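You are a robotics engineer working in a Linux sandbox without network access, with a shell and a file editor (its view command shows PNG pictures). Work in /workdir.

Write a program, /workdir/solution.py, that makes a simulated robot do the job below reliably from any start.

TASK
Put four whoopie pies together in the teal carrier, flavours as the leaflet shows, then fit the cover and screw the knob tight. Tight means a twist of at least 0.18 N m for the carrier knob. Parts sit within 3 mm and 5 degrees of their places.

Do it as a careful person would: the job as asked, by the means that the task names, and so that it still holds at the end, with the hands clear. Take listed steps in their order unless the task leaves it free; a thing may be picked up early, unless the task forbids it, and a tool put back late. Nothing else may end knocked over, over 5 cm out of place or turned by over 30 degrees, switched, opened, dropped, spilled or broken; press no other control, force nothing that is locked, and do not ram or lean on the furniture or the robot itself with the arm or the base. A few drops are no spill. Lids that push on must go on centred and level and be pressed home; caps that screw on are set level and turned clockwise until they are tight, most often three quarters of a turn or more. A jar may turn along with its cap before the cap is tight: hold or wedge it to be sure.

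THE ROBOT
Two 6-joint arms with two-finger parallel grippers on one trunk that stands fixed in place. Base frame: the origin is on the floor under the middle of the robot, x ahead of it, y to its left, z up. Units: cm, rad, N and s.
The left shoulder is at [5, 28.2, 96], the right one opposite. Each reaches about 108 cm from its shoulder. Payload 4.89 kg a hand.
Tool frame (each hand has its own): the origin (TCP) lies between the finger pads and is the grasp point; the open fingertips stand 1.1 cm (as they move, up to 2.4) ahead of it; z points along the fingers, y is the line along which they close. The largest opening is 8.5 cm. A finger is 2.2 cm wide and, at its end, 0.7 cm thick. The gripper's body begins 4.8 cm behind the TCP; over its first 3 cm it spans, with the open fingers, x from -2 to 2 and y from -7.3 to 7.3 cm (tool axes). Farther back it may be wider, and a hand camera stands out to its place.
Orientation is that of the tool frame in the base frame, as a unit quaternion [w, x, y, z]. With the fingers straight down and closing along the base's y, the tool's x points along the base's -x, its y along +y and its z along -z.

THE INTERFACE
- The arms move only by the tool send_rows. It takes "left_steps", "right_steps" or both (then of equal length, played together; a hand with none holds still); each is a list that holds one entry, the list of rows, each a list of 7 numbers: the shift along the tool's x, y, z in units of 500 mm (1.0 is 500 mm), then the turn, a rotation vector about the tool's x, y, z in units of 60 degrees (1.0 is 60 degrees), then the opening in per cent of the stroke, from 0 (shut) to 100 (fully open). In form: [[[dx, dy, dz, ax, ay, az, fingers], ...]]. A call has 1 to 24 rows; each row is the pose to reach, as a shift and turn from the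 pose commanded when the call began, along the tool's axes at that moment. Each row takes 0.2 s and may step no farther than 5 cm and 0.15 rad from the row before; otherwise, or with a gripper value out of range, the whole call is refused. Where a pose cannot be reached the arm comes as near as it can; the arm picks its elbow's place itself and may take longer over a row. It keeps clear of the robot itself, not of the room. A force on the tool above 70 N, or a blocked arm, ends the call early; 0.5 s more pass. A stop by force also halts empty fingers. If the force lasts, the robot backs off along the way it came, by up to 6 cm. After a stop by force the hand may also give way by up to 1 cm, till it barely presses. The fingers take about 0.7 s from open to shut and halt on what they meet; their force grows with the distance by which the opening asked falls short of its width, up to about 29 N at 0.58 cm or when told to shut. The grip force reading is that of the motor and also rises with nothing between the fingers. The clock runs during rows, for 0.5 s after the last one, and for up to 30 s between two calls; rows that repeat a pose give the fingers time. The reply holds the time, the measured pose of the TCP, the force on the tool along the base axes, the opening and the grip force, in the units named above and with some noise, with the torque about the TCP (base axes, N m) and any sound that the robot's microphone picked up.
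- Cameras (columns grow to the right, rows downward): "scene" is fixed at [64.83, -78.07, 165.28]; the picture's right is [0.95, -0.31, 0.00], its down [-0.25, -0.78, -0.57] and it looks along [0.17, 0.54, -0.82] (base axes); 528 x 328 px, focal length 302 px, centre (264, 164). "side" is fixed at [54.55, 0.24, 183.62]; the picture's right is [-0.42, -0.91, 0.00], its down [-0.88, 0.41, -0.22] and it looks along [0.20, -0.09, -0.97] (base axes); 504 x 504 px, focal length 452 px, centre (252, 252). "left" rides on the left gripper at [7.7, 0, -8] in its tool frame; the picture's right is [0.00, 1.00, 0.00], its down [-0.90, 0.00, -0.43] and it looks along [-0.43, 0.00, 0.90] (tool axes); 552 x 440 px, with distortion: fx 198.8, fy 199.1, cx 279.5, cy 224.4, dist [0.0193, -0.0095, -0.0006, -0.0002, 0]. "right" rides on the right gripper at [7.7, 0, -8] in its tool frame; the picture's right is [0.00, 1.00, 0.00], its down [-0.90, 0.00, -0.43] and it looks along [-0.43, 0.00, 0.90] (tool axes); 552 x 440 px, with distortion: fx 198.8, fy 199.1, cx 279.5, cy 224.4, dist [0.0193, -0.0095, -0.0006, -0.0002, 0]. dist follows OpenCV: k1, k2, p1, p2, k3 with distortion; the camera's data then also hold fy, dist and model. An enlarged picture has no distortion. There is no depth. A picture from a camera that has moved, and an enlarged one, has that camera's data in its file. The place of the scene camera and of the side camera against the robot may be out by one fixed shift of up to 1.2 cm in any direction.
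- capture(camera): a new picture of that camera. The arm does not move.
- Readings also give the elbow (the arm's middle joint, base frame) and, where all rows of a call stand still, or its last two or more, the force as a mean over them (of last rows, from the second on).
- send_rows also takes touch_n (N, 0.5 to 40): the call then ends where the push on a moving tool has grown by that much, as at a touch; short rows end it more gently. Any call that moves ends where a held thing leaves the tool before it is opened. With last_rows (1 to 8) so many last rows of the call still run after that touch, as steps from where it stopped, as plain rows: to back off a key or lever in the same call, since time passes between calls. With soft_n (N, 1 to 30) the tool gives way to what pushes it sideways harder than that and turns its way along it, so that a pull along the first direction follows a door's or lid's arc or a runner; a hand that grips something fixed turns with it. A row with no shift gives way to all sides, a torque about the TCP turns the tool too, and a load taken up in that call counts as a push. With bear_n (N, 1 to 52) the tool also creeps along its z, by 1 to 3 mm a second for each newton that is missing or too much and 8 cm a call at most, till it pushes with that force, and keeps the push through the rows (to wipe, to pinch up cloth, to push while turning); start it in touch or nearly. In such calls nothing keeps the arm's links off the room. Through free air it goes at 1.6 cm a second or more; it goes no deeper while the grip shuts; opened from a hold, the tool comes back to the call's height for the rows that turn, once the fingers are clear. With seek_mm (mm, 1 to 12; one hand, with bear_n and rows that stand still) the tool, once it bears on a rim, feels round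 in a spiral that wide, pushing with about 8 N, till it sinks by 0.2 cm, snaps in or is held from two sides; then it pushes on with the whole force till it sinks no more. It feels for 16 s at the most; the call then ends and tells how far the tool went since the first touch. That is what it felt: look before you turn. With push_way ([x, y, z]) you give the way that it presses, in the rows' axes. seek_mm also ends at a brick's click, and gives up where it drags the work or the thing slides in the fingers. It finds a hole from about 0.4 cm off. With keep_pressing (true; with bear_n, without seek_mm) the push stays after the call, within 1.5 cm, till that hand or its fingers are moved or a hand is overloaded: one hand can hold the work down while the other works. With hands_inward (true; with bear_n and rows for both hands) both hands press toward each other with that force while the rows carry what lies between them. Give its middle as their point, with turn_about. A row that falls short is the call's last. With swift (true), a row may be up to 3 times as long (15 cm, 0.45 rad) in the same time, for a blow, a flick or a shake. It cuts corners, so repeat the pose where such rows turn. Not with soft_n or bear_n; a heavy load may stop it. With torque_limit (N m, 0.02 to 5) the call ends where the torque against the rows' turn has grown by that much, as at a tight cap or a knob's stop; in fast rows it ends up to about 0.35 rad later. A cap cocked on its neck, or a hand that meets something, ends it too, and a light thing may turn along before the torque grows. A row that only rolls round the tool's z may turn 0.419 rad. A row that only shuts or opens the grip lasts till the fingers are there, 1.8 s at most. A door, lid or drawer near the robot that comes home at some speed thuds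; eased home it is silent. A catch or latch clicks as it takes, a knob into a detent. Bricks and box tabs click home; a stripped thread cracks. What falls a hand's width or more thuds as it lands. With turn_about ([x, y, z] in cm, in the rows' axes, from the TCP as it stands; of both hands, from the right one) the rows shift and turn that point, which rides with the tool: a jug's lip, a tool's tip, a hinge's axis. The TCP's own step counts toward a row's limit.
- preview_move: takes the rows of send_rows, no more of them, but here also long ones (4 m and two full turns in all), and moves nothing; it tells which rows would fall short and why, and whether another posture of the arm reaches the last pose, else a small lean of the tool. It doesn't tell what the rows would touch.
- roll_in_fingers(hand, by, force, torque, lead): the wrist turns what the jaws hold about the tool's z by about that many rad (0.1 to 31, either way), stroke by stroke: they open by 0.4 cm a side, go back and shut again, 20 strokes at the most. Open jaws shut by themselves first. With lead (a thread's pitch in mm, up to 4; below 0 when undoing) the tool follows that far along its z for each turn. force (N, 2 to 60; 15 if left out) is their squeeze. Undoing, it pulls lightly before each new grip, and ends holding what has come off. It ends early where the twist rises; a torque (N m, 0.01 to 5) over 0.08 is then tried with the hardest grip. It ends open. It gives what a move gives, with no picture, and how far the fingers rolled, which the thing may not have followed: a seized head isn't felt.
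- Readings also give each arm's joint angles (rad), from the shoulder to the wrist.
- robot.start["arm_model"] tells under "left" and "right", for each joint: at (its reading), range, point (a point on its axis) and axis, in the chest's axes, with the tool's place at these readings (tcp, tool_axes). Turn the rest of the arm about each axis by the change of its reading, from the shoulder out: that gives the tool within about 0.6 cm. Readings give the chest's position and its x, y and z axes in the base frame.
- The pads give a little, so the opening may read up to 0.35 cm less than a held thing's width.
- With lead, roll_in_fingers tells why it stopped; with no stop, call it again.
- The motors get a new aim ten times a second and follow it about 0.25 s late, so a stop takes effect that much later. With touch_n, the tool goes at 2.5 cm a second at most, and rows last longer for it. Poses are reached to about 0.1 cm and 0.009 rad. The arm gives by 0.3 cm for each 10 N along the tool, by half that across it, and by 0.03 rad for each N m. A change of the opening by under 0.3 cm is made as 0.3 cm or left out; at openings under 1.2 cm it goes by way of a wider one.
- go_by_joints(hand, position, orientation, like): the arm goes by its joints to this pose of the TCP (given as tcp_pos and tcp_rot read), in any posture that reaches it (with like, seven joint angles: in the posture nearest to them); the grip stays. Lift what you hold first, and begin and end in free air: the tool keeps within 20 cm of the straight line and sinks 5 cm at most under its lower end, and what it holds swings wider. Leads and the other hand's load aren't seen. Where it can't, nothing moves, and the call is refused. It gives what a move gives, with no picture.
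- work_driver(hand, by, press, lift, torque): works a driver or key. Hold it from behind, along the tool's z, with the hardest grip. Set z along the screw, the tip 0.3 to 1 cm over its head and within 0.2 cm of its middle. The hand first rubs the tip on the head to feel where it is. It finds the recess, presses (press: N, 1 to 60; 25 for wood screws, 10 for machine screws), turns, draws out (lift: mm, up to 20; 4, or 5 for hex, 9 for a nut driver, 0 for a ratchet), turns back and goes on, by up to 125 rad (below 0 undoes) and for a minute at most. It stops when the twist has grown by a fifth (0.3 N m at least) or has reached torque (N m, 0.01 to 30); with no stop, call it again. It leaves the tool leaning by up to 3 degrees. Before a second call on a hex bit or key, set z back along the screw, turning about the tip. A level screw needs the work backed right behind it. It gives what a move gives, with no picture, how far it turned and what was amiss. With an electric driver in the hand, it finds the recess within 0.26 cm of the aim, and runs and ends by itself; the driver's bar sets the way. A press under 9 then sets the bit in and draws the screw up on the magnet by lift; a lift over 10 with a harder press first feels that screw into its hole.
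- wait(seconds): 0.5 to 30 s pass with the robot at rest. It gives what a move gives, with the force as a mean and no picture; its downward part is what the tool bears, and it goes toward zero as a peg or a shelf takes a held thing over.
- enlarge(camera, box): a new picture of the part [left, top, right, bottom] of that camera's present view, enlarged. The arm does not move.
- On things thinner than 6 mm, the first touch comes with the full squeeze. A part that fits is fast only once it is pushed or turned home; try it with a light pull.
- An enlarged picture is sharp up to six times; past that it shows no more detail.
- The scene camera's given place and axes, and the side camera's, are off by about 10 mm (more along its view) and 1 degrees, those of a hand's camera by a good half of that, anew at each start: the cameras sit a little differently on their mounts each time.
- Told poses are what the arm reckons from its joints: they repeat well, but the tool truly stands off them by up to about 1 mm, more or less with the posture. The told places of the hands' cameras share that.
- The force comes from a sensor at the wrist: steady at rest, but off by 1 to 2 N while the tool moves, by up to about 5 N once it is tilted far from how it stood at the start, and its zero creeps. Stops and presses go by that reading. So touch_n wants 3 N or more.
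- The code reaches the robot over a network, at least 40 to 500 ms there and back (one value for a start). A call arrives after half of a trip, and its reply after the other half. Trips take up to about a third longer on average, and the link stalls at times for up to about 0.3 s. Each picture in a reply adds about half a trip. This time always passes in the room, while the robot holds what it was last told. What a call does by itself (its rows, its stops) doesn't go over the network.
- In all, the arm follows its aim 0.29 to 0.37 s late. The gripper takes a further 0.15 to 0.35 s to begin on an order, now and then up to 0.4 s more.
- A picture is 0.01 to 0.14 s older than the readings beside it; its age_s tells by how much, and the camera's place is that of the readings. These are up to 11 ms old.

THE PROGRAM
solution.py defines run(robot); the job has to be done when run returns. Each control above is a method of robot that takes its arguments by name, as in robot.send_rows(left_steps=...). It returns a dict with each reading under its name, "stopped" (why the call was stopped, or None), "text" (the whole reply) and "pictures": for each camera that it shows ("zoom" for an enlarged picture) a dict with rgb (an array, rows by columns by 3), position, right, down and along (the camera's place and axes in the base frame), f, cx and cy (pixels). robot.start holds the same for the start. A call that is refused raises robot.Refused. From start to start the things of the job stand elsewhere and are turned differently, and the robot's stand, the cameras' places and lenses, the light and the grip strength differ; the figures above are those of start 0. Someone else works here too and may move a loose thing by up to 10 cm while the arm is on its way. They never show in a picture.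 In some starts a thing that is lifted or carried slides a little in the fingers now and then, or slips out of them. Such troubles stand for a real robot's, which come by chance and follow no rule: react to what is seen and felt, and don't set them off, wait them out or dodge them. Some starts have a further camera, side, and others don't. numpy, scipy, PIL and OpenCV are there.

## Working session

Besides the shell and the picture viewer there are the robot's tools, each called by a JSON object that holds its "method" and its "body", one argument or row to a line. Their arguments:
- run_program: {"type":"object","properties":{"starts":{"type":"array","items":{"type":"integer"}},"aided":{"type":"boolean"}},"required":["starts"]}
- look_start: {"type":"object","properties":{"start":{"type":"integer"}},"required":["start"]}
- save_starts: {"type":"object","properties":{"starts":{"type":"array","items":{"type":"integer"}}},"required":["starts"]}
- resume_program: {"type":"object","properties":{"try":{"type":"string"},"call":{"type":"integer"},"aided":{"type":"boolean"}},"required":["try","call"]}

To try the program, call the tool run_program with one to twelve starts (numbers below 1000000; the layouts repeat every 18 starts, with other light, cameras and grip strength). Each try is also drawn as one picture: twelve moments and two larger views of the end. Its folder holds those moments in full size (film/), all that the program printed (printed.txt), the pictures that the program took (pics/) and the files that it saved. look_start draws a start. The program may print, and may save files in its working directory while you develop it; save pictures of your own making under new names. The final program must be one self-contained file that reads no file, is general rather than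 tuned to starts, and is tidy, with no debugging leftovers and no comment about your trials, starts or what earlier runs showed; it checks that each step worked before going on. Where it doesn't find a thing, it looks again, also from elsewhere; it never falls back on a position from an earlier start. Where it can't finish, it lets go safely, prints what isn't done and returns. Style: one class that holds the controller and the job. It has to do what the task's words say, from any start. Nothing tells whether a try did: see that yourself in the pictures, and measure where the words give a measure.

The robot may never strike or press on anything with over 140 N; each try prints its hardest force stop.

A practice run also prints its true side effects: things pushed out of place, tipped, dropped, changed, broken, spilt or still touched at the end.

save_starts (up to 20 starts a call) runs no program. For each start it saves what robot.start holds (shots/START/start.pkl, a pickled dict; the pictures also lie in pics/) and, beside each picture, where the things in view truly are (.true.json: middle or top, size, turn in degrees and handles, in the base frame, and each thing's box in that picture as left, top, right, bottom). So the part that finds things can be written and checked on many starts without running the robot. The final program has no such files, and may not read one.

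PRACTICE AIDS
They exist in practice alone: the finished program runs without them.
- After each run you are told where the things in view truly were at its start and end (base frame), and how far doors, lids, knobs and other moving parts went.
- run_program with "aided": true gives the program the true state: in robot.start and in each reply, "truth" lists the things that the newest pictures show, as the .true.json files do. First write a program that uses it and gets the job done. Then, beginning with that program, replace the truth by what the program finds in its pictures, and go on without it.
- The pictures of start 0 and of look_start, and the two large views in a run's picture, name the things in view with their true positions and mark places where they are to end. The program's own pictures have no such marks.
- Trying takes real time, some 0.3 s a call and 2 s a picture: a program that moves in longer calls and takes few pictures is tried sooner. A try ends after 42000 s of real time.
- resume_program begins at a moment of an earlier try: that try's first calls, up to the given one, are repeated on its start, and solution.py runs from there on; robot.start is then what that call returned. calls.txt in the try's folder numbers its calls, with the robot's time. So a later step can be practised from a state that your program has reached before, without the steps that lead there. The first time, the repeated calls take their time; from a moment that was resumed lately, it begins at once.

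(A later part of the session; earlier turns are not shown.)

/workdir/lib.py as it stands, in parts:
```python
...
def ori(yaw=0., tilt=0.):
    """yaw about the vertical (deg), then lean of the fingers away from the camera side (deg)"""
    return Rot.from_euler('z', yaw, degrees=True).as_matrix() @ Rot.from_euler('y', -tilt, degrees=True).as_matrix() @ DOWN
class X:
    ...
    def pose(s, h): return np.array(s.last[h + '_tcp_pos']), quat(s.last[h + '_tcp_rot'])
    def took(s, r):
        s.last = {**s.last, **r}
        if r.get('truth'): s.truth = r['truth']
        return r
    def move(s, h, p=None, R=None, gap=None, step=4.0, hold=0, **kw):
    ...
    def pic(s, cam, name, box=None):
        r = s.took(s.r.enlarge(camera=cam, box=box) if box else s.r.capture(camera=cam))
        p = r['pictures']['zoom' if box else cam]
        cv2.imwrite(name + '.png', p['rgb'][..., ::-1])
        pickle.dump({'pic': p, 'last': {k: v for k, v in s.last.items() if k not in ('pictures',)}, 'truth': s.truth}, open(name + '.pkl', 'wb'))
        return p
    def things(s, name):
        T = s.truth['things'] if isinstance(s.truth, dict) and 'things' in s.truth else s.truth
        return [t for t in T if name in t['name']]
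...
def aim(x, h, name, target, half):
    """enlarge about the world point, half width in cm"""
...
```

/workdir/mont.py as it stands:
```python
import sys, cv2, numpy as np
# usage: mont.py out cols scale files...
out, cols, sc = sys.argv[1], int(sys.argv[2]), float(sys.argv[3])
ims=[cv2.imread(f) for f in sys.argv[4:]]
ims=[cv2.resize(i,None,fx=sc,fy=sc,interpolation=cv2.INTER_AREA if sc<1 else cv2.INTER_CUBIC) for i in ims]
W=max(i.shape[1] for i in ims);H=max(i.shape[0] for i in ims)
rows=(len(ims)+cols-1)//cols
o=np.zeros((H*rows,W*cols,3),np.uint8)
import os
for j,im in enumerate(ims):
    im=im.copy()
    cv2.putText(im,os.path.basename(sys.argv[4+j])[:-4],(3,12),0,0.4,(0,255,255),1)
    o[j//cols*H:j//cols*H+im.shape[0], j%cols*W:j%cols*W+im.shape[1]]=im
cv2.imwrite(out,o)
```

View /workdir/v/a.png

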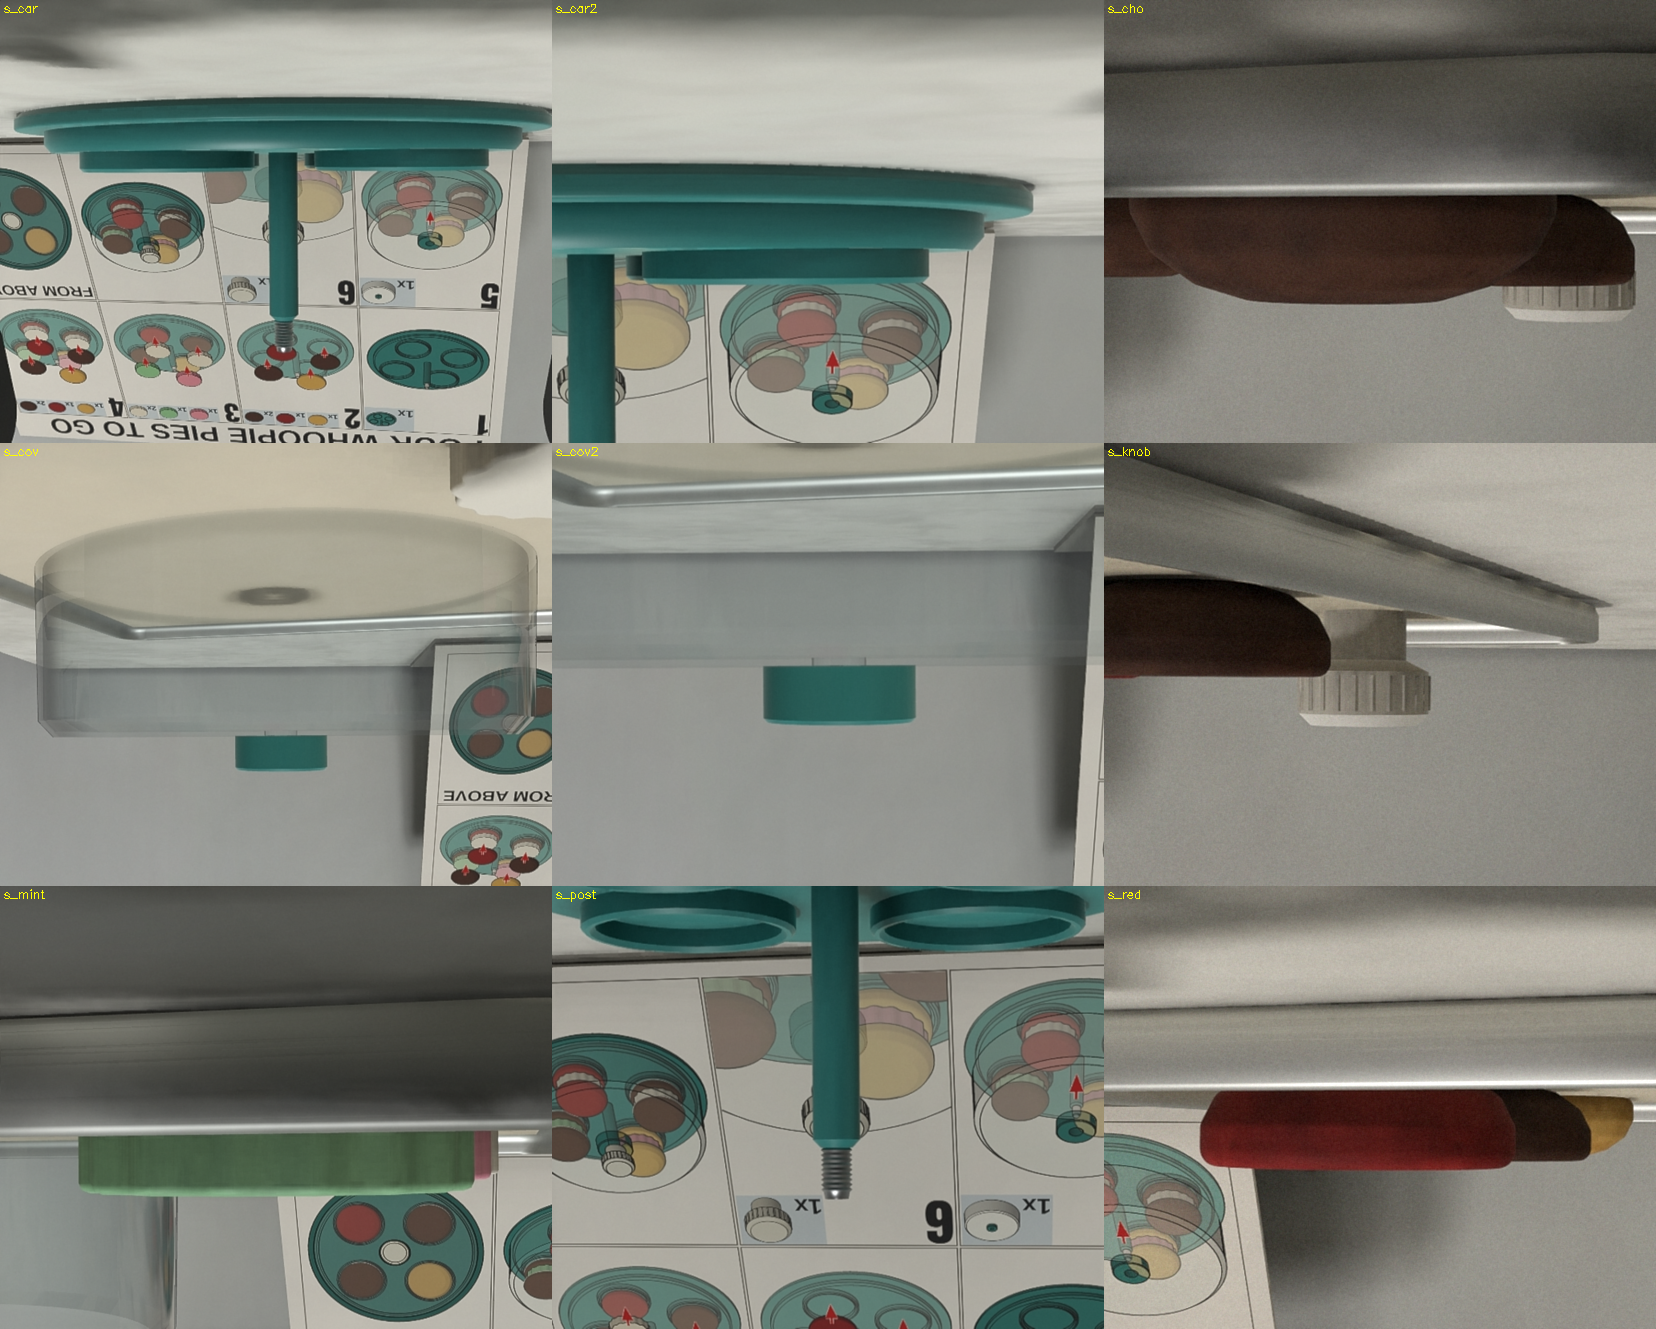

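View /workdir/v/b.png

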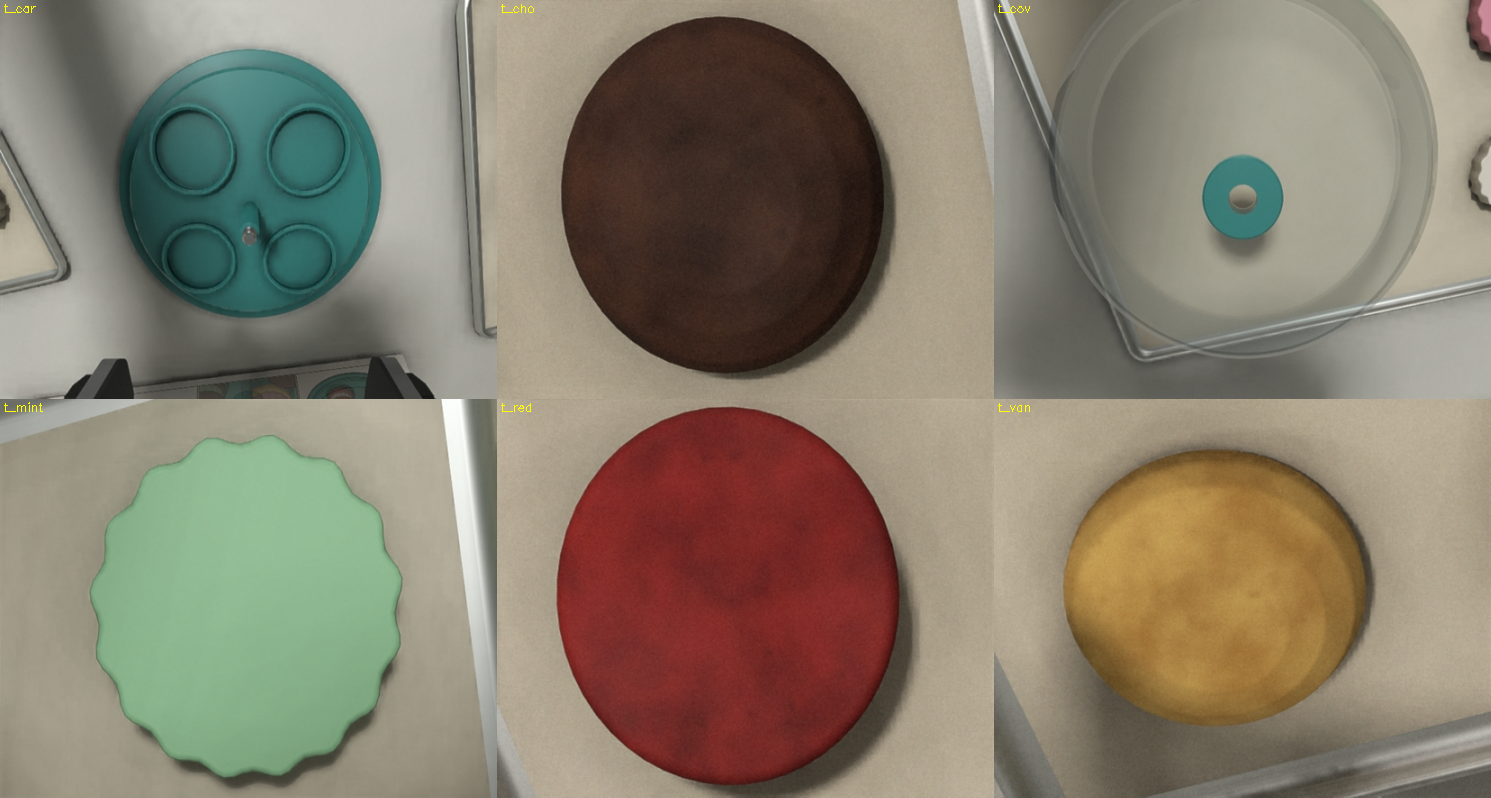

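```bash
cd /workdir; cat > e3.py <<'E'
def run(robot):
    x = X(robot)
    caps = x.things('cap'); fills = x.things('filling'); car = np.array(x.things('pie carrier')[0]['centre'])
    def s(h, tag=''):
        l = x.last; print(tag, 'z', l[h + '_tcp_pos'][2], 'gap', l[h + '_finger_gap'], 'cmd', x.gap[h], 'gf', l[h + '_grip_force'], 'Fz', l[h + '_ft_force'][2], l.get(h + '_mean force'))
    x.move('left', [60, 45, 105])
    x.move('right', [car[0] + 3, -75, 95])
    for g in (8.5, 6.4, 5.0, 4.4, 3.2, 0):
        x.move('right', [car[0] + 3, -75, 77.5], gap=g, hold=3)
        x.move('right', [car[0] + 3, -75, 74.5], step=0.15, touch_n=3); x.took(robot.wait(seconds=0.5)); s('right', 'touch')
    x.move('right', [car[0] + 3, -75, 95]); x.move('right', [60, -40, 95])
    for t, sq in zip(fills, ([4.8, 4.5], [4.7, 4.3], [4.6, 4.0], [3.7, 3.3])):
        c = np.array(t['centre']); print(t['name'], c)
        x.move('right', [c[0], c[1], 84], gap=6); x.move('right', [c[0], c[1], 76.75])
        for g in sq:
            x.move('right', gap=g, hold=3); s('right')
        x.move('right', [c[0], c[1], 78.7], hold=3); s('right', 'up')
        x.pic('right', 'f%.1f' % g, [140, 110, 420, 330])
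        x.move('right', [c[0], c[1], 76.8]); x.move('right', gap=6); x.move('right', [c[0], c[1], 84])
    x.pic('right', 'f9')
    x.move('right', [55, -45, 100])
    for t, sq in zip(caps, ([4.8], [4.6], [4.4], [4.2], [4.0], [3.6], [3.0], [5.1])):
        c = np.array(t['centre']); print(t['name'], c, t['tilt'])
        x.move('left', [c[0], c[1], 84], gap=6.5); x.move('left', [c[0], c[1], 76.8 + (0.5 if t['tilt'] > 90 else 0)])
        for g in sq:
            x.move('left', gap=g, hold=3); s('left')
        z = x.cmd['left'][0][2]
        x.move('left', [c[0], c[1], z + 2], hold=3); s('left', 'up')
        x.pic('left', 'c%.1f' % g, [140, 110, 420, 330])
        x.move('left', [c[0], c[1], z + .05]); x.move('left', gap=6.5); x.move('left', [c[0], c[1], 84])
    x.move('left', [82, 14, 92]); x.pic('left', 'c9', [140, 50, 420, 270])
E
cat lib.py e3.py > solution.py
```

```text
(no output)
```

{"method": "run_program", "body": {
  "starts": [11],
  "aided": true
}}

```text
start 11: the program ran to its end; ended at 217 s after 126 calls; force stops 0; side effects: pie low3 broken; picture: runs/006_start11/film.png
truly, at the start (base frame, cm): pie carrier middle [76.7, -16.4, 78.8], turned 5.0 degrees; chocolate cake cap middle [82.2, 5.4, 75.3], turned -167.0 degrees; marshmallow filling middle [84.7, -35.2, 75.0], turned -86.0 degrees; chocolate cake cap middle [80.3, 13.8, 75.3], turned -77.0 degrees; red velvet cake cap middle [73.9, 3.4, 75.3], turned -127.0 degrees; marshmallow filling middle [68.5, -44.5, 75.0], turned -86.0 degrees; red velvet cake cap middle [88.6, 15.7, 75.3], turned -7.0 degrees; chocolate cake cap middle [78.3, 22.1, 75.3], turned -87.0 degrees; mint filling middle [67.9, -36.5, 75.0], turned -86.0 degrees; chocolate cake cap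 middle [69.9, 20.2, 75.3], turned 63.0 degrees; vanilla cake cap middle [71.9, 11.8, 75.3], turned -47.0 degrees; strawberry filling middle [76.2, -35.9, 75.0], turned -86.0 degrees; vanilla cake cap middle [90.6, 7.4, 75.3], turned 133.0 degrees; carrier cover middle [82.8, -51.7, 78.3], turned -86.0 degrees; carrier knob middle [86.7, 24.1, 75.9], turned -77.0 degrees; cake tray middle [80.3, 13.8, 74.5], turned -77.0 degrees
truly, at the end (base frame, cm): pie carrier middle [76.7, -16.4, 78.8], turned 5.0 degrees; chocolate cake cap middle [82.2, 5.4, 75.3], turned -166.0 degrees; marshmallow filling middle [84.7, -35.2, 75.0], turned -85.0 degrees; chocolate cake cap middle [80.3, 13.8, 75.3], turned -76.0 degrees; red velvet cake cap middle [73.9, 3.4, 75.3], turned -127.0 degrees; marshmallow filling middle [68.5, -44.5, 75.0], turned -85.0 degrees; red velvet cake cap middle [88.6, 15.7, 75.3], turned -7.0 degrees; chocolate cake cap middle [78.3, 22.1, 75.3], turned -87.0 degrees; mint filling middle [71.0, -37.2, 75.0], turned -88.0 degrees; chocolate cake cap middle [69.9, 20.3, 75.3], turned 63.0 degrees; vanilla cake cap middle [71.8, 11.8, 75.3], turned -45.0 degrees; strawberry filling middle [76.2, -35.9, 75.0], turned -85.0 degrees; vanilla cake cap middle [90.6, 7.4, 75.3], turned 134.0 degrees; carrier cover middle [82.8, -51.7, 78.3], turned -86.0 degrees; carrier knob middle [86.7, 24.1, 75.9], turned -77.0 degrees; cake tray middle [80.3, 13.8, 74.5], turned -77.0 degrees
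(right hand): the force on the tool changed by as much as was asked; the commanded pose now lies on the row's line, as far along as the tool got
touch z 75.74 gap 0.0 cmd 0 gf 18.3 Fz 0.9 [-0.57, -0.44, 1.0]
marshmallow filling [ 84.7 -35.2  75. ]
 z 76.72 gap 4.87 cmd 4.8 gf 0.1 Fz 0.5 [-0.05, 0.23, 0.39]
 z 76.76 gap 4.61 cmd 4.5 gf 1.8 Fz 1.5 [-0.05, 0.25, 1.13]
up z 78.71 gap 4.55 cmd 4.5 gf 1.8 Fz -0.5 [-0.32, 0.23, -0.27]
marshmallow filling [ 68.5 -44.5  75. ]
STOPPED stopped in row 4 (right hand): the held thing left the tool; the commanded pose is now the measured one
 z 76.75 gap 4.76 cmd 4.7 gf 0.1 Fz 0.5 [0.09, -0.03, 1.32]
 z 76.8 gap 4.44 cmd 4.3 gf 2.9 Fz 1.9 [-0.15, -0.23, 1.48]
up z 78.66 gap 4.44 cmd 4.3 gf 3.1 Fz -0.1 [0.06, -0.29, 0.16]
mint filling [ 67.9 -36.5  75. ]
 z 76.74 gap 4.61 cmd 4.6 gf 0.0 Fz 0.3 [0.47, -0.33, 0.47]
 z 76.74 gap 4.0 cmd 4.0 gf 0.2 Fz 0.5 [0.49, -0.31, 0.43]
up z 78.7 gap 4.0 cmd 4.0 gf 0.0 Fz -0.6 [0.12, 0.18, -0.14]
strawberry filling [ 76.2 -35.9  75. ]
 z 76.85 gap 4.12 cmd 3.7 gf 8.3 Fz 3.2 [0.42, -0.29, 1.99]
 z 76.88 gap 3.83 cmd 3.3 gf 12.7 Fz 3.7 [0.13, -0.27, 3.78]
up z 78.69 gap 3.8 cmd 3.3 gf 11.5 Fz -0.7 [-0.38, 0.32, -0.39]
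chocolate cake cap [82.2  5.4 75.3] 180
 z 77.29 gap 4.93 cmd 4.8 gf 1.4 Fz 2.3 [-0.08, -0.26, 1.7]
up z 79.31 gap 4.93 cmd 4.8 gf 1.4 Fz 0.1 [-0.08, 0.17, 0.17]
chocolate cake cap [80.3 13.8 75.3] 0
 z 76.88 gap 4.73 cmd 4.6 gf 2.6 Fz 2.1 [-0.2, -0.22, 1.33]
up z 78.79 gap 4.73 cmd 4.6 gf 3.0 Fz 0.0 [0.25, 0.18, 0.04]
red velvet cake cap [73.9  3.4 75.3] 180
 z 77.38 gap 4.64 cmd 4.4 gf 4.6 Fz 3.4 [0.18, 0.06, 2.22]
up z 79.26 gap 4.64 cmd 4.4 gf 4.8 Fz 0.0 [-0.15, 0.04, -0.02]
red velvet cake cap [88.6 15.7 75.3] 0
 z 76.91 gap 4.52 cmd 4.2 gf 6.3 Fz 3.2 [-0.08, -0.02, 2.23]
up z 78.84 gap 4.52 cmd 4.2 gf 5.9 Fz 0.2 [-0.07, -0.02, 0.33]
chocolate cake cap [78.3 22.1 75.3] 180
 z 77.45 gap 4.44 cmd 4.0 gf 8.4 Fz 3.5 [-0.31, 0.46, 2.84]
up z 79.29 gap 4.41 cmd 4.0 gf 8.5 Fz -0.2 [-0.36, 0.22, -0.01]
chocolate cake cap [69.9 20.2 75.3] 0
 z 76.97 gap 4.21 cmd 3.6 gf 12.3 Fz 5.0 [-0.69, 0.05, 3.88]
up z 78.8 gap 4.15 cmd 3.6 gf 11.9 Fz 0.3 [-0.55, 0.09, 0.32]
vanilla cake cap [71.9 11.8 75.3] 180
 z 77.45 gap 3.71 cmd 3.0 gf 13.7 Fz 5.6 [-0.66, 0.3, 3.79]
up z 79.26 gap 3.68 cmd 3.0 gf 14.4 Fz 0.2 [-0.11, -0.05, 0.23]
vanilla cake cap [90.6  7.4 75.3] 0
 z 76.83 gap 5.16 cmd 5.1 gf 0.9 Fz 1.0 [-0.01, -0.31, 0.81]
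up z 78.81 gap 5.16 cmd 5.1 gf 0.6 Fz -0.6 [-0.05, -0.15, -0.28]
```

```bash
cd /workdir; D=runs/006_start11; grep '^touch' $D/printed.txt; python3 mont.py v/a.png 5 0.6 $D/f[0-9]*.png $D/c[0-9]*.png
```

```text
touch z 75.03 gap 8.53 cmd 8.5 gf 0.6 Fz 0.7 [-0.66, -0.19, 0.8]
touch z 75.72 gap 6.44 cmd 6.4 gf 0.1 Fz 0.8 [-0.62, -0.16, 0.58]
touch z 76.03 gap 5.05 cmd 5.0 gf 0.1 Fz 1.0 [-0.19, 0.07, 0.91]
touch z 76.13 gap 4.44 cmd 4.4 gf 0.2 Fz 0.7 [-0.13, -0.41, 0.77]
touch z 76.28 gap 3.25 cmd 3.2 gf 0.1 Fz 0.6 [0.68, -0.3, 0.76]
touch z 75.74 gap 0.0 cmd 0 gf 18.3 Fz 0.9 [-0.57, -0.44, 1.0]
```

View /workdir/v/a.png

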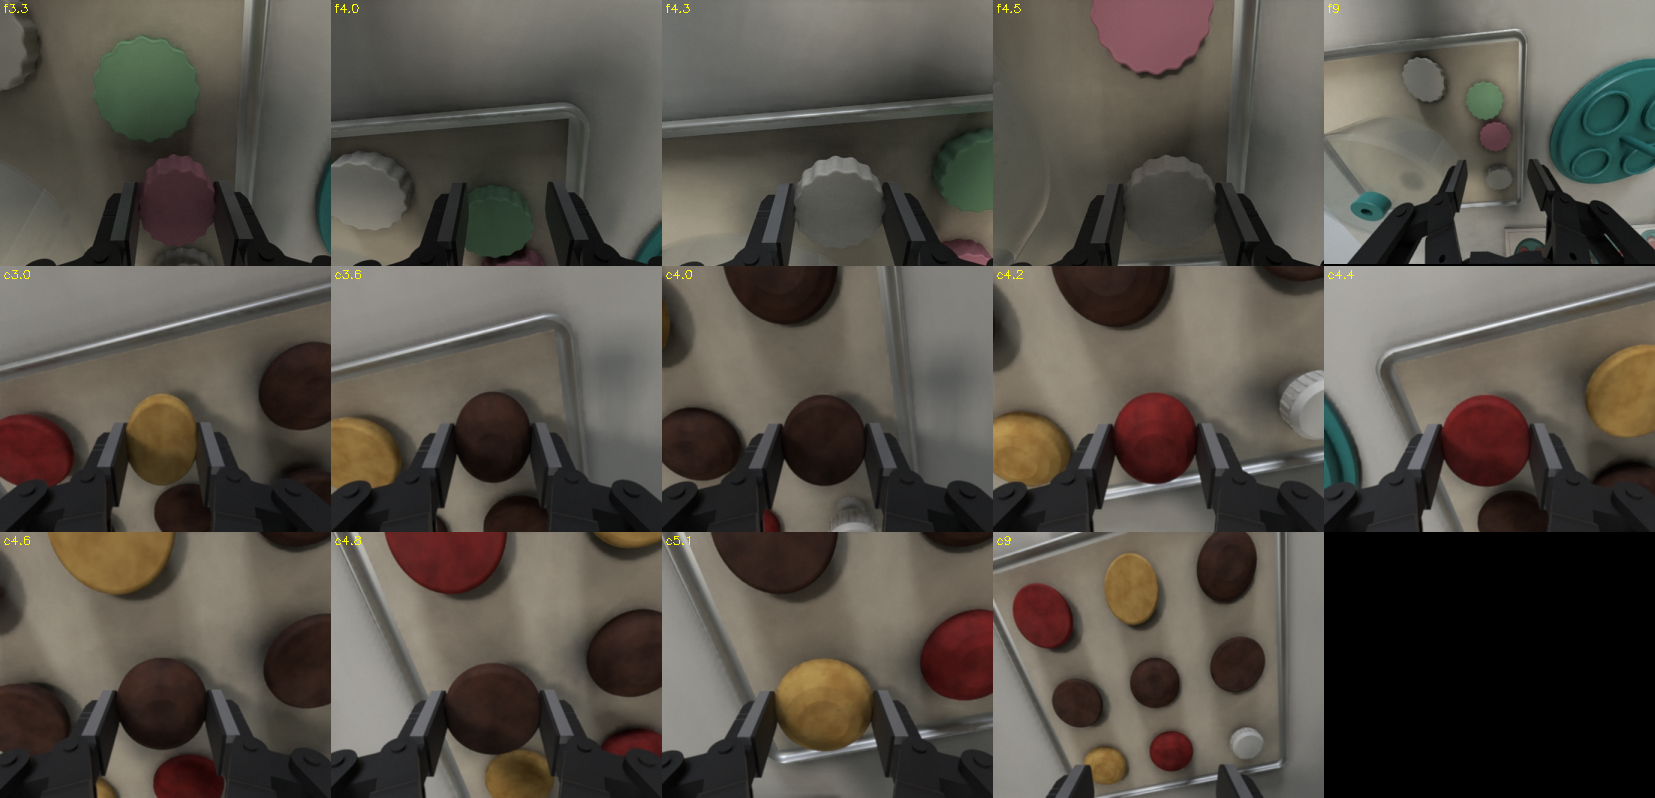

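```bash
cd /workdir; cat > e4.py <<'E'
def tip(g): return np.interp(g, [3.2, 4.4, 5, 6.4, 8.5], [2.35, 2.2, 2.1, 1.79, 1.1])
def near(x, name, p):
    return min(x.things(name), key=lambda t: np.linalg.norm(np.array(t['centre'][:len(p)]) - p))
def st(x, h, tag=''):
    l = x.last; print(tag, 't', l['time_s'], l[h + '_tcp_pos'], 'gap', l[h + '_finger_gap'], 'gf', l[h + '_grip_force'], 'F', l[h + '_ft_force'], 'T', l[h + '_torque'])
def carry(x, h, name, src, dst, yaw, up, opn, shut, zc, foot):
    x.move(h, [src[0], src[1], 86], ori(0), gap=opn); x.move(h, [src[0], src[1], 81]); x.took(x.r.capture(camera=h))
    t = near(x, name, src[:2]); c = np.array(t['centre']); z = t['foot_top_z'][0] + up + tip(shut + .1)
    x.move(h, [c[0], c[1], 81]); x.move(h, [c[0], c[1], z], step=1.5); x.move(h, gap=shut, hold=2)
    x.move(h, [c[0], c[1], zc], step=2)
    x.move(h, [dst[0], dst[1], zc], ori(yaw), step=3)
    zz = foot + up + tip(shut + .1)
    x.move(h, [dst[0], dst[1], zz + 0.6], step=2)
    t = near(x, name, dst[:2]); held = np.array(t['centre']) - x.pose(h)[0]
    x.move(h, [dst[0], dst[1], zz + 0.03], step=0.2, hold=2); st(x, h, name)
    x.move(h, gap=opn, hold=1); x.move(h, [dst[0], dst[1], 86])
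    t = near(x, name, dst[:2]); print('   held', held.round(2), 'err', (np.array(t['centre'][:2]) - dst[:2]).round(2), t['foot_top_z'], t['tilt'])
def run(robot):
    x = X(robot)
    car = x.things('pie carrier')[0]; C = np.array(car['centre'][:2]); cy = (car['yaw'] + 45) % 90 - 45
    wells = [(C + 6.0 * np.array([np.cos(np.radians(cy + a)), np.sin(np.radians(cy + a))]), cy + y) for a, y in ((-135, 20), (45, 15), (-45, -15), (135, -20))]
    rec = [('red velvet', 'marsh'), ('vanilla', 'straw'), ('chocolate', 'mint'), ('chocolate', 'marsh')]
    things = list(x.truth); spot = None
    def take(n, tilt):
        t = min([t for t in things if n in t['name'] and (t['tilt'] > 90) == tilt], key=lambda t: t['centre'][1]); things.remove(t); return np.array(t['centre'])
    def relay(n, c, up, opn=6.4, shut=4.6):
        if np.linalg.norm(c[:2] - [6, -42]) < 90: return c
        x.move('right', [70, -30, 92]); carry(x, 'left', n, c, spot, 0, up, opn, shut, 80.5, 74.4); x.move('left', [68, 38, 92]); return spot
    x.move('left', [68, 38, 92])
    for (w, y), (cake, fil) in zip(wells, rec):
        c = take(cake, True)
        if spot is None: spot = c
        carry(x, 'right', cake, relay(cake, c, 0.9), w, y, 0.9, 6.4, 4.6, 87.5, 75.4)
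    aim(x, 'right', 'b1', [*C, 76], 14)
    for (w, y), (cake, fil) in zip(wells, rec):
        carry(x, 'right', fil, take(fil, False), w, y, 0.25, 6.0, 4.3, 87, 77.2)
    aim(x, 'right', 'b2', [*C, 76], 14)
    for (w, y), (cake, fil) in zip(wells, rec):
        carry(x, 'right', cake, relay(cake, take(cake, False), 0.2), w, y, 0.2, 6.4, 4.6, 87, 78.5)
    aim(x, 'right', 'b3', [*C, 76], 14)
    k = take('knob', False); k = relay('knob', k, 1.6, 4.8, 3.0)
    print([ (t['name'], t['centre'], t['tilt']) for t in x.truth])
E
cat lib.py e4.py > solution.py
```

```text
(no output)
```

{"method": "run_program", "body": {
  "starts": [14],
  "aided": true
}}

```text
start 14: the program ran to its end; ended at 372 s after 232 calls; force stops 0; side effects: none; picture: runs/007_start14/film.png
truly, at the start (base frame, cm): pie carrier middle [77.2, -14.5, 78.8], turned -87.0 degrees; chocolate cake cap middle [74.6, 10.5, 75.3], turned 169.0 degrees; marshmallow filling middle [82.1, -31.6, 75.0], turned -89.0 degrees; chocolate cake cap middle [76.1, 18.9, 75.3], turned -101.0 degrees; red velvet cake cap middle [66.1, 12.1, 75.3], turned -151.0 degrees; marshmallow filling middle [65.5, -39.9, 75.0], turned -89.0 degrees; red velvet cake cap middle [84.6, 17.3, 75.3], turned -31.0 degrees; chocolate cake cap middle [77.7, 27.4, 75.3], turned -111.0 degrees; mint filling middle [65.3, -31.9, 75.0], turned -89.0 degrees; chocolate cake cap middle [69.3, 29.0, 75.3], turned 39.0 degrees; vanilla cake cap middle [67.7, 20.5, 75.3], turned -71.0 degrees; strawberry filling middle [73.6, -31.8, 75.0], turned -89.0 degrees; vanilla cake cap middle [83.0, 8.9, 75.3], turned 109.0 degrees; carrier cover middle [79.3, -48.0, 78.3], turned -89.0 degrees; carrier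 knob middle [86.2, 25.8, 75.9], turned -101.0 degrees; cake tray middle [76.1, 18.9, 74.5], turned -101.0 degrees
truly, at the end (base frame, cm): pie carrier middle [76.9, -12.4, 78.8], turned -89.0 degrees; chocolate cake cap middle [81.3, -16.4, 76.3], turned 155.0 degrees; marshmallow filling middle [72.9, -11.2, 77.5], turned -113.0 degrees; chocolate cake cap middle [81.6, -18.4, 79.4], turned -114.0 degrees; red velvet cake cap middle [72.8, -16.8, 76.3], turned -128.0 degrees; marshmallow filling middle [72.7, -16.8, 77.8], turned -67.0 degrees; red velvet cake cap middle [73.3, -18.9, 79.4], turned -8.0 degrees; chocolate cake cap middle [72.6, -8.1, 76.3], turned -127.0 degrees; mint filling middle [81.3, -16.4, 77.8], turned -102.0 degrees; chocolate cake cap middle [73.1, -12.3, 78.6], turned 18.0 degrees; vanilla cake cap middle [81.1, -8.1, 76.3], turned -55.0 degrees; strawberry filling middle [81.0, -8.0, 77.8], turned -72.0 degrees; vanilla cake cap middle [81.2, -10.0, 79.4], turned 126.0 degrees; carrier cover middle [79.3, -48.0, 78.3], turned -89.0 degrees; carrier knob middle [66.1, 12.1, 75.9], turned -102.0 degrees; filling tray middle [75.8, -43.2, 74.5], turned -89.0 degrees
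48 gf 2.5 F [0.4, 0.7, 0.8] T [-0.08, 0.05, -0.01]
   held [ 0.02 -0.02 -1.88] err [0.04 0.01] [77.2, 78.5] 0
STOPPED stopped in row 1 (right hand): the held thing left the tool; the commanded pose is now the measured one
marsh t 176.7 [72.76, -10.45, 79.73] gap 4.4 gf 2.4 F [0.1, 0.6, 0.3] T [-0.09, 0.01, 0.0]
   held [ 0.03  0.03 -1.78] err [0.06 0.09] [77.2, 78.5] 0
red velvet t 194.9 [66.05, 12.12, 76.83] gap 4.8 gf 4.0 F [0.5, 0.2, 0.5] T [-0.02, 0.06, -0.02]
   held [ 0.12  0.01 -1.49] err [0. 0.] [74.4, 76.2] 0
red velvet t 217.7 [73.23, -18.91, 80.98] gap 4.83 gf 4.0 F [0.4, 0.4, 0.6] T [-0.07, 0.06, -0.02]
   held [ 0.08 -0.01 -1.59] err [0.11 0.06] [78.5, 80.3] 0
vanilla t 238.1 [66.01, 12.11, 76.83] gap 4.8 gf 3.4 F [0.6, -0.2, 1.5] T [0.02, 0.04, 0.01]
   held [ 0.14 -0.01 -1.51] err [0. 0.] [74.4, 76.2] 0
vanilla t 259.0 [81.21, -10.04, 80.91] gap 4.77 gf 3.6 F [0.5, 0.3, 0.9] T [-0.03, 0.05, 0.0]
   held [-0.01 -0.06 -1.5 ] err [-0.01  0.04] [78.5, 80.3] 0
chocolate t 278.3 [66.0, 12.09, 76.79] gap 4.77 gf 3.7 F [0.2, -0.3, -0.3] T [0.05, 0.01, 0.0]
   held [ 0.2   0.01 -1.52] err [0.1 0. ] [74.4, 76.2] 0
chocolate t 302.2 [81.69, -18.44, 80.9] gap 4.77 gf 4.1 F [0.4, 0.0, 1.1] T [-0.04, 0.05, -0.01]
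   held [-0.09  0.06 -1.6 ] err [-0.06  0.11] [78.5, 80.3] 0
chocolate t 320.5 [65.98, 12.08, 76.84] gap 4.77 gf 3.8 F [-0.1, -0.6, 1.7] T [0.1, -0.01, 0.0]
   held [ 0.06 -0.01 -1.51] err [-0.1  0. ] [74.4, 76.2] 0
chocolate t 343.1 [72.72, -10.41, 80.88] gap 4.77 gf 4.3 F [0.9, 0.4, 1.0] T [0.01, 0.09, -0.01]
   held [-0.04  0.03 -1.6 ] err [ 0.36 -1.81] [75.6, 81.5] 45
knob t 367.4 [66.03, 12.11, 78.37] gap 3.33 gf 5.5 F [0.3, -0.5, -0.1] T [0.08, 0.03, 0.0]
   held [ 0.08  0.02 -2.39] err [0. 0.] [74.4, 77.4] 0
[('pie carrier', [76.9, -12.4, 78.8], 0), ('chocolate cake cap', [81.3, -16.4, 76.3], 180), ('marshmallow filling', [72.9, -11.2, 77.5], 45), ('chocolate cake cap', [81.6, -18.4, 79.4], 0), ('red velvet cake cap', [72.8, -16.8, 76.3], 180), ('marshmallow filling', [72.7, -16.8, 77.8], 0), ('red velvet cake cap', [73.3, -18.9, 79.4], 0), ('chocolate cake cap', [72.6, -8.1, 76.3], 180), ('mint filling', [81.3, -16.4, 77.8], 0), ('chocolate cake cap', [73.1, -12.3, 78.6], 45), ('vanilla cake cap', [81.1, -8.1, 76.3], 180), ('strawberry filling', [81.0, -8.0, 77.8], 0), ('vanilla cake cap', [81.2, -10.0, 79.4], 0), ('carrier cover', [79.3, -48.0, 78.3], 0), ('carrier knob', [66.1, 12.1, 75.9], 0), ('filling tray', [75.8, -43.2, 74.5], 0)]
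```

```bash
cd /workdir; D=runs/007_start14; head -32 $D/printed.txt | cut -c1-150; python3 mont.py v/a.png 3 0.8 $D/b?.png; python3 -c "
import pickle
for n in '123':
    d=pickle.load(open('$D/b%s.pkl'%n,'rb')); print([(t['centre'],t['yaw']) for t in d['truth'] if t['name']=='pie carrier'])
"; tail -3 $D/calls.txt
```

```text
red velvet t 20.2 [73.18, -18.89, 78.54] gap 4.8 gf 4.3 F [0.5, 0.3, 0.9] T [-0.05, 0.06, 0.0]
   held [ 0.01  0.04 -2.26] err [0.01 0.06] [75.4, 77.2] 180
vanilla t 39.9 [81.25, -10.02, 78.48] gap 4.77 gf 3.4 F [0.4, -0.1, 0.6] T [0.02, 0.05, 0.0]
   held [ 0.07  0.02 -2.21] err [0.09 0.04] [75.4, 77.2] 180
chocolate t 60.3 [81.67, -18.45, 78.55] gap 4.77 gf 3.8 F [0.0, 0.7, 0.3] T [-0.11, 0.0, 0.0]
   held [ 0.03 -0.03 -2.2 ] err [0.04 0.01] [75.4, 77.2] 180
chocolate t 79.2 [66.1, 12.12, 77.54] gap 4.8 gf 3.7 F [0.3, 0.1, 1.4] T [0.02, 0.01, 0.01]
   held [ 0.   -0.01 -2.27] err [0. 0.] [74.4, 76.2] 180
chocolate t 102.7 [72.78, -10.46, 78.53] gap 4.8 gf 3.1 F [0.1, 0.5, 0.5] T [-0.08, 0.0, 0.0]
   held [ 0.02 -0.05 -2.18] err [ 0.06 -0.01] [75.4, 77.2] 180
marsh t 123.3 [73.21, -18.94, 79.76] gap 4.45 gf 2.6 F [0.3, 0.3, 0.5] T [-0.05, 0.03, 0.0]
   held [-0.11 -0.05 -1.91] err [-0.09 -0.04] [77.2, 78.5] 0
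straw t 140.2 [81.26, -9.99, 79.71] gap 4.48 gf 2.3 F [0.4, 0.4, 1.1] T [-0.05, 0.04, -0.02]
   held [-0.02  0.   -1.89] err [-0.01  0.04] [77.2, 78.5] 0
mint t 157.9 [81.69, -18.47, 79.73] gap 4.48 gf 2.5 F [0.4, 0.7, 0.8] T [-0.08, 0.05, -0.01]
   held [ 0.02 -0.02 -1.88] err [0.04 0.01] [77.2, 78.5] 0
STOPPED stopped in row 1 (right hand): the held thing left the tool; the commanded pose is now the measured one
marsh t 176.7 [72.76, -10.45, 79.73] gap 4.4 gf 2.4 F [0.1, 0.6, 0.3] T [-0.09, 0.01, 0.0]
   held [ 0.03  0.03 -1.78] err [0.06 0.09] [77.2, 78.5] 0
red velvet t 194.9 [66.05, 12.12, 76.83] gap 4.8 gf 4.0 F [0.5, 0.2, 0.5] T [-0.02, 0.06, -0.02]
   held [ 0.12  0.01 -1.49] err [0. 0.] [74.4, 76.2] 0
red velvet t 217.7 [73.23, -18.91, 80.98] gap 4.83 gf 4.0 F [0.4, 0.4, 0.6] T [-0.07, 0.06, -0.02]
   held [ 0.08 -0.01 -1.59] err [0.11 0.06] [78.5, 80.3] 0
vanilla t 238.1 [66.01, 12.11, 76.83] gap 4.8 gf 3.4 F [0.6, -0.2, 1.5] T [0.02, 0.04, 0.01]
   held [ 0.14 -0.01 -1.51] err [0. 0.] [74.4, 76.2] 0
vanilla t 259.0 [81.21, -10.04, 80.91] gap 4.77 gf 3.6 F [0.5, 0.3, 0.9] T [-0.03, 0.05, 0.0]
   held [-0.01 -0.06 -1.5 ] err [-0.01  0.04] [78.5, 80.3] 0
chocolate t 278.3 [66.0, 12.09, 76.79] gap 4.77 gf 3.7 F [0.2, -0.3, -0.3] T [0.05, 0.01, 0.0]
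   held [ 0.2   0.01 -1.52] err [0.1 0. ] [74.4, 76.2] 0
chocolate t 302.2 [81.69, -18.44, 80.9] gap 4.77 gf 4.1 F [0.4, 0.0, 1.1] T [-0.04, 0.05, -0.01]
   held [-0.09  0.06 -1.6 ] err [-0.06  0.11] [78.5, 80.3] 0
chocolate t 320.5 [65.98, 12.08, 76.84] gap 4.77 gf 3.8 F [-0.1, -0.6, 1.7] T [0.1, -0.01, 0.0]
[([77.2, -14.5, 78.8], -87.0)]
[([76.9, -12.4, 78.8], -89.0)]
[([76.9, -12.4, 78.8], -89.0)]
230 368.9 s send_rows
231 370.0 s send_rows
232 372.1 s send_rows
```

View /workdir/v/a.png

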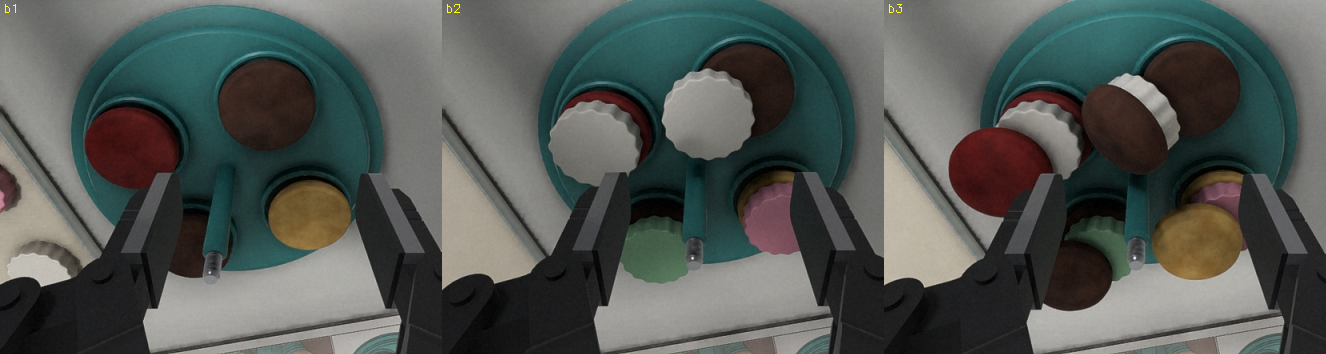

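```bash
cd /workdir; sed -n '1,/^def run/p' e4.py | head -n -1 > e0.py; cat > e5.py <<'E'
def run(robot):
    x = X(robot)
    g = lambda n: np.array(x.things(n)[0]['centre'])
    k, C, cov = g('knob'), g('pie carrier'), g('cover')
    spot = np.array([68, -3])
    x.move('right', [70, -35, 95]); carry(x, 'left', 'knob', k, spot, 0, 1.6, 4.8, 3.0, 81, 74.0); x.move('left', [68, 38, 92])
    h = 'right'
    x.move(h, [*cov[:2], 88], gap=5.2); x.pic(h, 'v0', [140, 110, 420, 330]); cov = g('cover')
    x.move(h, [*cov[:2], 80.7 + 0.25 + 2.3], step=1.5); x.move(h, gap=3.0, hold=3); st(x, h, 'grip')
    x.move(h, [*cov[:2], 95], step=2, hold=2); st(x, h, 'up'); x.pic(h, 'v1')
    x.move(h, [*C[:2], 95], step=3); x.pic(h, 'v2'); C = g('pie carrier'); print(x.things('cover'))
    x.move(h, [*C[:2], 87], step=2, hold=2); st(x, h, 'over'); x.pic(h, 'v3', [140, 110, 420, 330])
    x.move(h, [*C[:2], 82.5], step=0.3, touch_n=6); st(x, h, 'down'); print(x.things('cover'))
    x.move(h, gap=5.2, hold=2); x.move(h, [*C[:2], 92]); x.pic(h, 'v4', [140, 110, 420, 330]); print(x.things('cover'))
    x.move(h, [*spot, 92], gap=4.8); x.move(h, [*spot, 82]);  x.pic(h, 'v5', [140, 110, 420, 330]); k = g('knob')
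    x.move(h, [*k[:2], 74 + 1.6 + 2.3], step=1.5); x.move(h, gap=2.8, hold=3); st(x, h, 'grip')
    x.move(h, [*k[:2], 90], step=2); x.move(h, [*C[:2], 90], step=3); x.pic(h, 'v6', [140, 110, 420, 330]); print(x.things('knob'), x.things('pie carrier'))
    x.move(h, [*C[:2], 88.2], step=3, hold=1); st(x, h, 'over'); x.pic(h, 'v7', [140, 110, 420, 330])
    r = x.move(h, [*C[:2], 86], step=0.2, touch_n=5); st(x, h, 'down'); print(x.things('knob')); x.pic(h, 'v8', [140, 110, 420, 330])
E
cat lib.py e0.py e5.py > solution.py; cat >> solution.py <<'E'
E
```

```text
(no output)
```

{"method": "run_program", "body": {
  "starts": [12],
  "aided": true
}}

```text
start 12: the program ran to its end; ended at 57 s after 40 calls; force stops 0; side effects: pie knob is still touched; picture: runs/008_start12/film.png
truly, at the start (base frame, cm): pie carrier middle [76.8, -15.1, 78.8], turned -87.0 degrees; chocolate cake cap middle [79.8, 7.5, 75.3], turned -165.0 degrees; marshmallow filling middle [84.8, -34.7, 75.0], turned -88.0 degrees; chocolate cake cap middle [77.6, 15.8, 75.3], turned -75.0 degrees; red velvet cake cap middle [71.5, 5.3, 75.3], turned -125.0 degrees; marshmallow filling middle [68.4, -43.4, 75.0], turned -88.0 degrees; red velvet cake cap middle [85.9, 18.0, 75.3], turned -5.0 degrees; chocolate cake cap middle [75.4, 24.1, 75.3], turned -85.0 degrees; mint filling middle [68.0, -35.4, 75.0], turned -88.0 degrees; chocolate cake cap middle [67.1, 21.9, 75.3], turned 65.0 degrees; vanilla cake cap middle [69.3, 13.6, 75.3], turned -45.0 degrees; strawberry filling middle [76.3, -35.0, 75.0], turned -88.0 degrees; vanilla cake cap middle [88.1, 9.7, 75.3], turned 135.0 degrees; carrier cover middle [82.4, -51.1, 78.3], turned -88.0 degrees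; carrier knob middle [83.7, 26.3, 75.9], turned -75.0 degrees
truly, at the end (base frame, cm): pie carrier middle [76.7, -15.0, 78.8], turned -87.0 degrees; chocolate cake cap middle [79.8, 7.5, 75.3], turned -165.0 degrees; marshmallow filling middle [84.8, -34.7, 75.0], turned -88.0 degrees; chocolate cake cap middle [77.6, 15.8, 75.3], turned -75.0 degrees; red velvet cake cap middle [71.5, 5.3, 75.3], turned -125.0 degrees; marshmallow filling middle [68.4, -43.4, 75.0], turned -88.0 degrees; red velvet cake cap middle [85.9, 18.0, 75.3], turned -5.0 degrees; chocolate cake cap middle [75.4, 24.1, 75.3], turned -85.0 degrees; mint filling middle [68.0, -35.4, 75.0], turned -88.0 degrees; chocolate cake cap middle [67.1, 21.9, 75.3], turned 65.0 degrees; vanilla cake cap middle [69.3, 13.6, 75.3], turned -45.0 degrees; strawberry filling middle [76.3, -35.0, 75.0], turned -88.0 degrees; vanilla cake cap middle [88.1, 9.7, 75.3], turned 135.0 degrees; carrier cover middle [76.8, -15.0, 78.5], turned -88.0 degrees; carrier knob middle [76.8, -15.0, 85.0], turned -75.0 degrees; cake tray middle [77.6, 15.8, 74.5], turned -75.0 degrees
knob t 17.3 [68.02, -2.97, 78.03] gap 3.27 gf 18.2 F [0.1, -0.3, 0.1] T [0.04, 0.0, 0.0]
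   held [-0.01  0.   -2.45] err [0. 0.] [74.0, 77.0] 0
grip t 28.6 [82.36, -51.07, 83.22] gap 3.81 gf 32.0 F [-0.5, 0.2, 0.7] T [-0.1, -0.16, -0.02]
up t 30.9 [82.4, -51.1, 94.97] gap 3.81 gf 33.2 F [-0.2, 0.5, -1.8] T [-0.07, -0.03, -0.01]
[{'name': 'carrier cover', 'centre': [76.7, -15.0, 90.1], 'size': [20.0, 20.0, 7.8], 'yaw': -88.0, 'tilt': 0, 'foot_top_z': [86.2, 94.0]}]
over t 36.5 [76.81, -15.11, 86.93] gap 3.81 gf 32.2 F [0.0, -0.1, -1.4] T [0.02, 0.0, 0.01]
STOPPED stopped in row 15 (right hand): the force on the tool changed by as much as was asked; the commanded pose now lies on the row's line, as far along as the tool got
down t 40.1 [76.84, -15.14, 83.42] gap 3.81 gf 32.3 F [-0.4, -0.4, 1.3] T [-0.22, 0.07, -0.1]
[{'name': 'carrier cover', 'centre': [76.8, -15.1, 78.5], 'size': [20.0, 20.0, 7.8], 'yaw': -88.0, 'tilt': 0, 'foot_top_z': [74.6, 82.4]}]
[{'name': 'carrier cover', 'centre': [76.8, -15.1, 78.5], 'size': [20.0, 20.0, 7.8], 'yaw': -88.0, 'tilt': 0, 'foot_top_z': [74.6, 82.4]}]
grip t 49.5 [67.97, -2.95, 77.93] gap 3.27 gf 19.1 F [-0.2, 0.6, 1.0] T [-0.09, -0.03, 0.0]
[{'name': 'carrier knob', 'centre': [76.8, -15.0, 87.5], 'size': [3.4, 3.4, 3.0], 'yaw': -75.0, 'tilt': 1, 'foot_top_z': [86.0, 89.1]}] [{'name': 'pie carrier', 'centre': [76.8, -15.1, 78.8], 'size': [21.0, 21.0, 9.6], 'yaw': -87.0, 'tilt': 0, 'foot_top_z': [74.0, 83.6]}]
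over t 54.6 [76.75, -15.03, 88.18] gap 3.27 gf 18.5 F [-0.7, 0.0, 0.4] T [-0.01, -0.11, 0.0]
STOPPED stopped in row 8 (right hand): the force on the tool changed by as much as was asked; the commanded pose now lies on the row's line, as far along as the tool got
down t 56.9 [76.73, -15.07, 87.16] gap 3.27 gf 18.6 F [-1.8, -0.3, -0.5] T [-0.03, -0.01, 0.01]
[{'name': 'carrier knob', 'centre': [76.8, -15.0, 84.8], 'size': [3.4, 3.4, 3.0], 'yaw': -75.0, 'tilt': 0, 'foot_top_z': [83.3, 86.3]}]
```

```bash
cd /workdir; D=runs/008_start12; python3 mont.py v/a.png 3 0.85 $D/v?.png; tail -4 $D/calls.txt
```

```text
37 54.6 s send_rows
38 54.7 s enlarge
39 56.9 s send_rows
40 57.0 s enlarge
```

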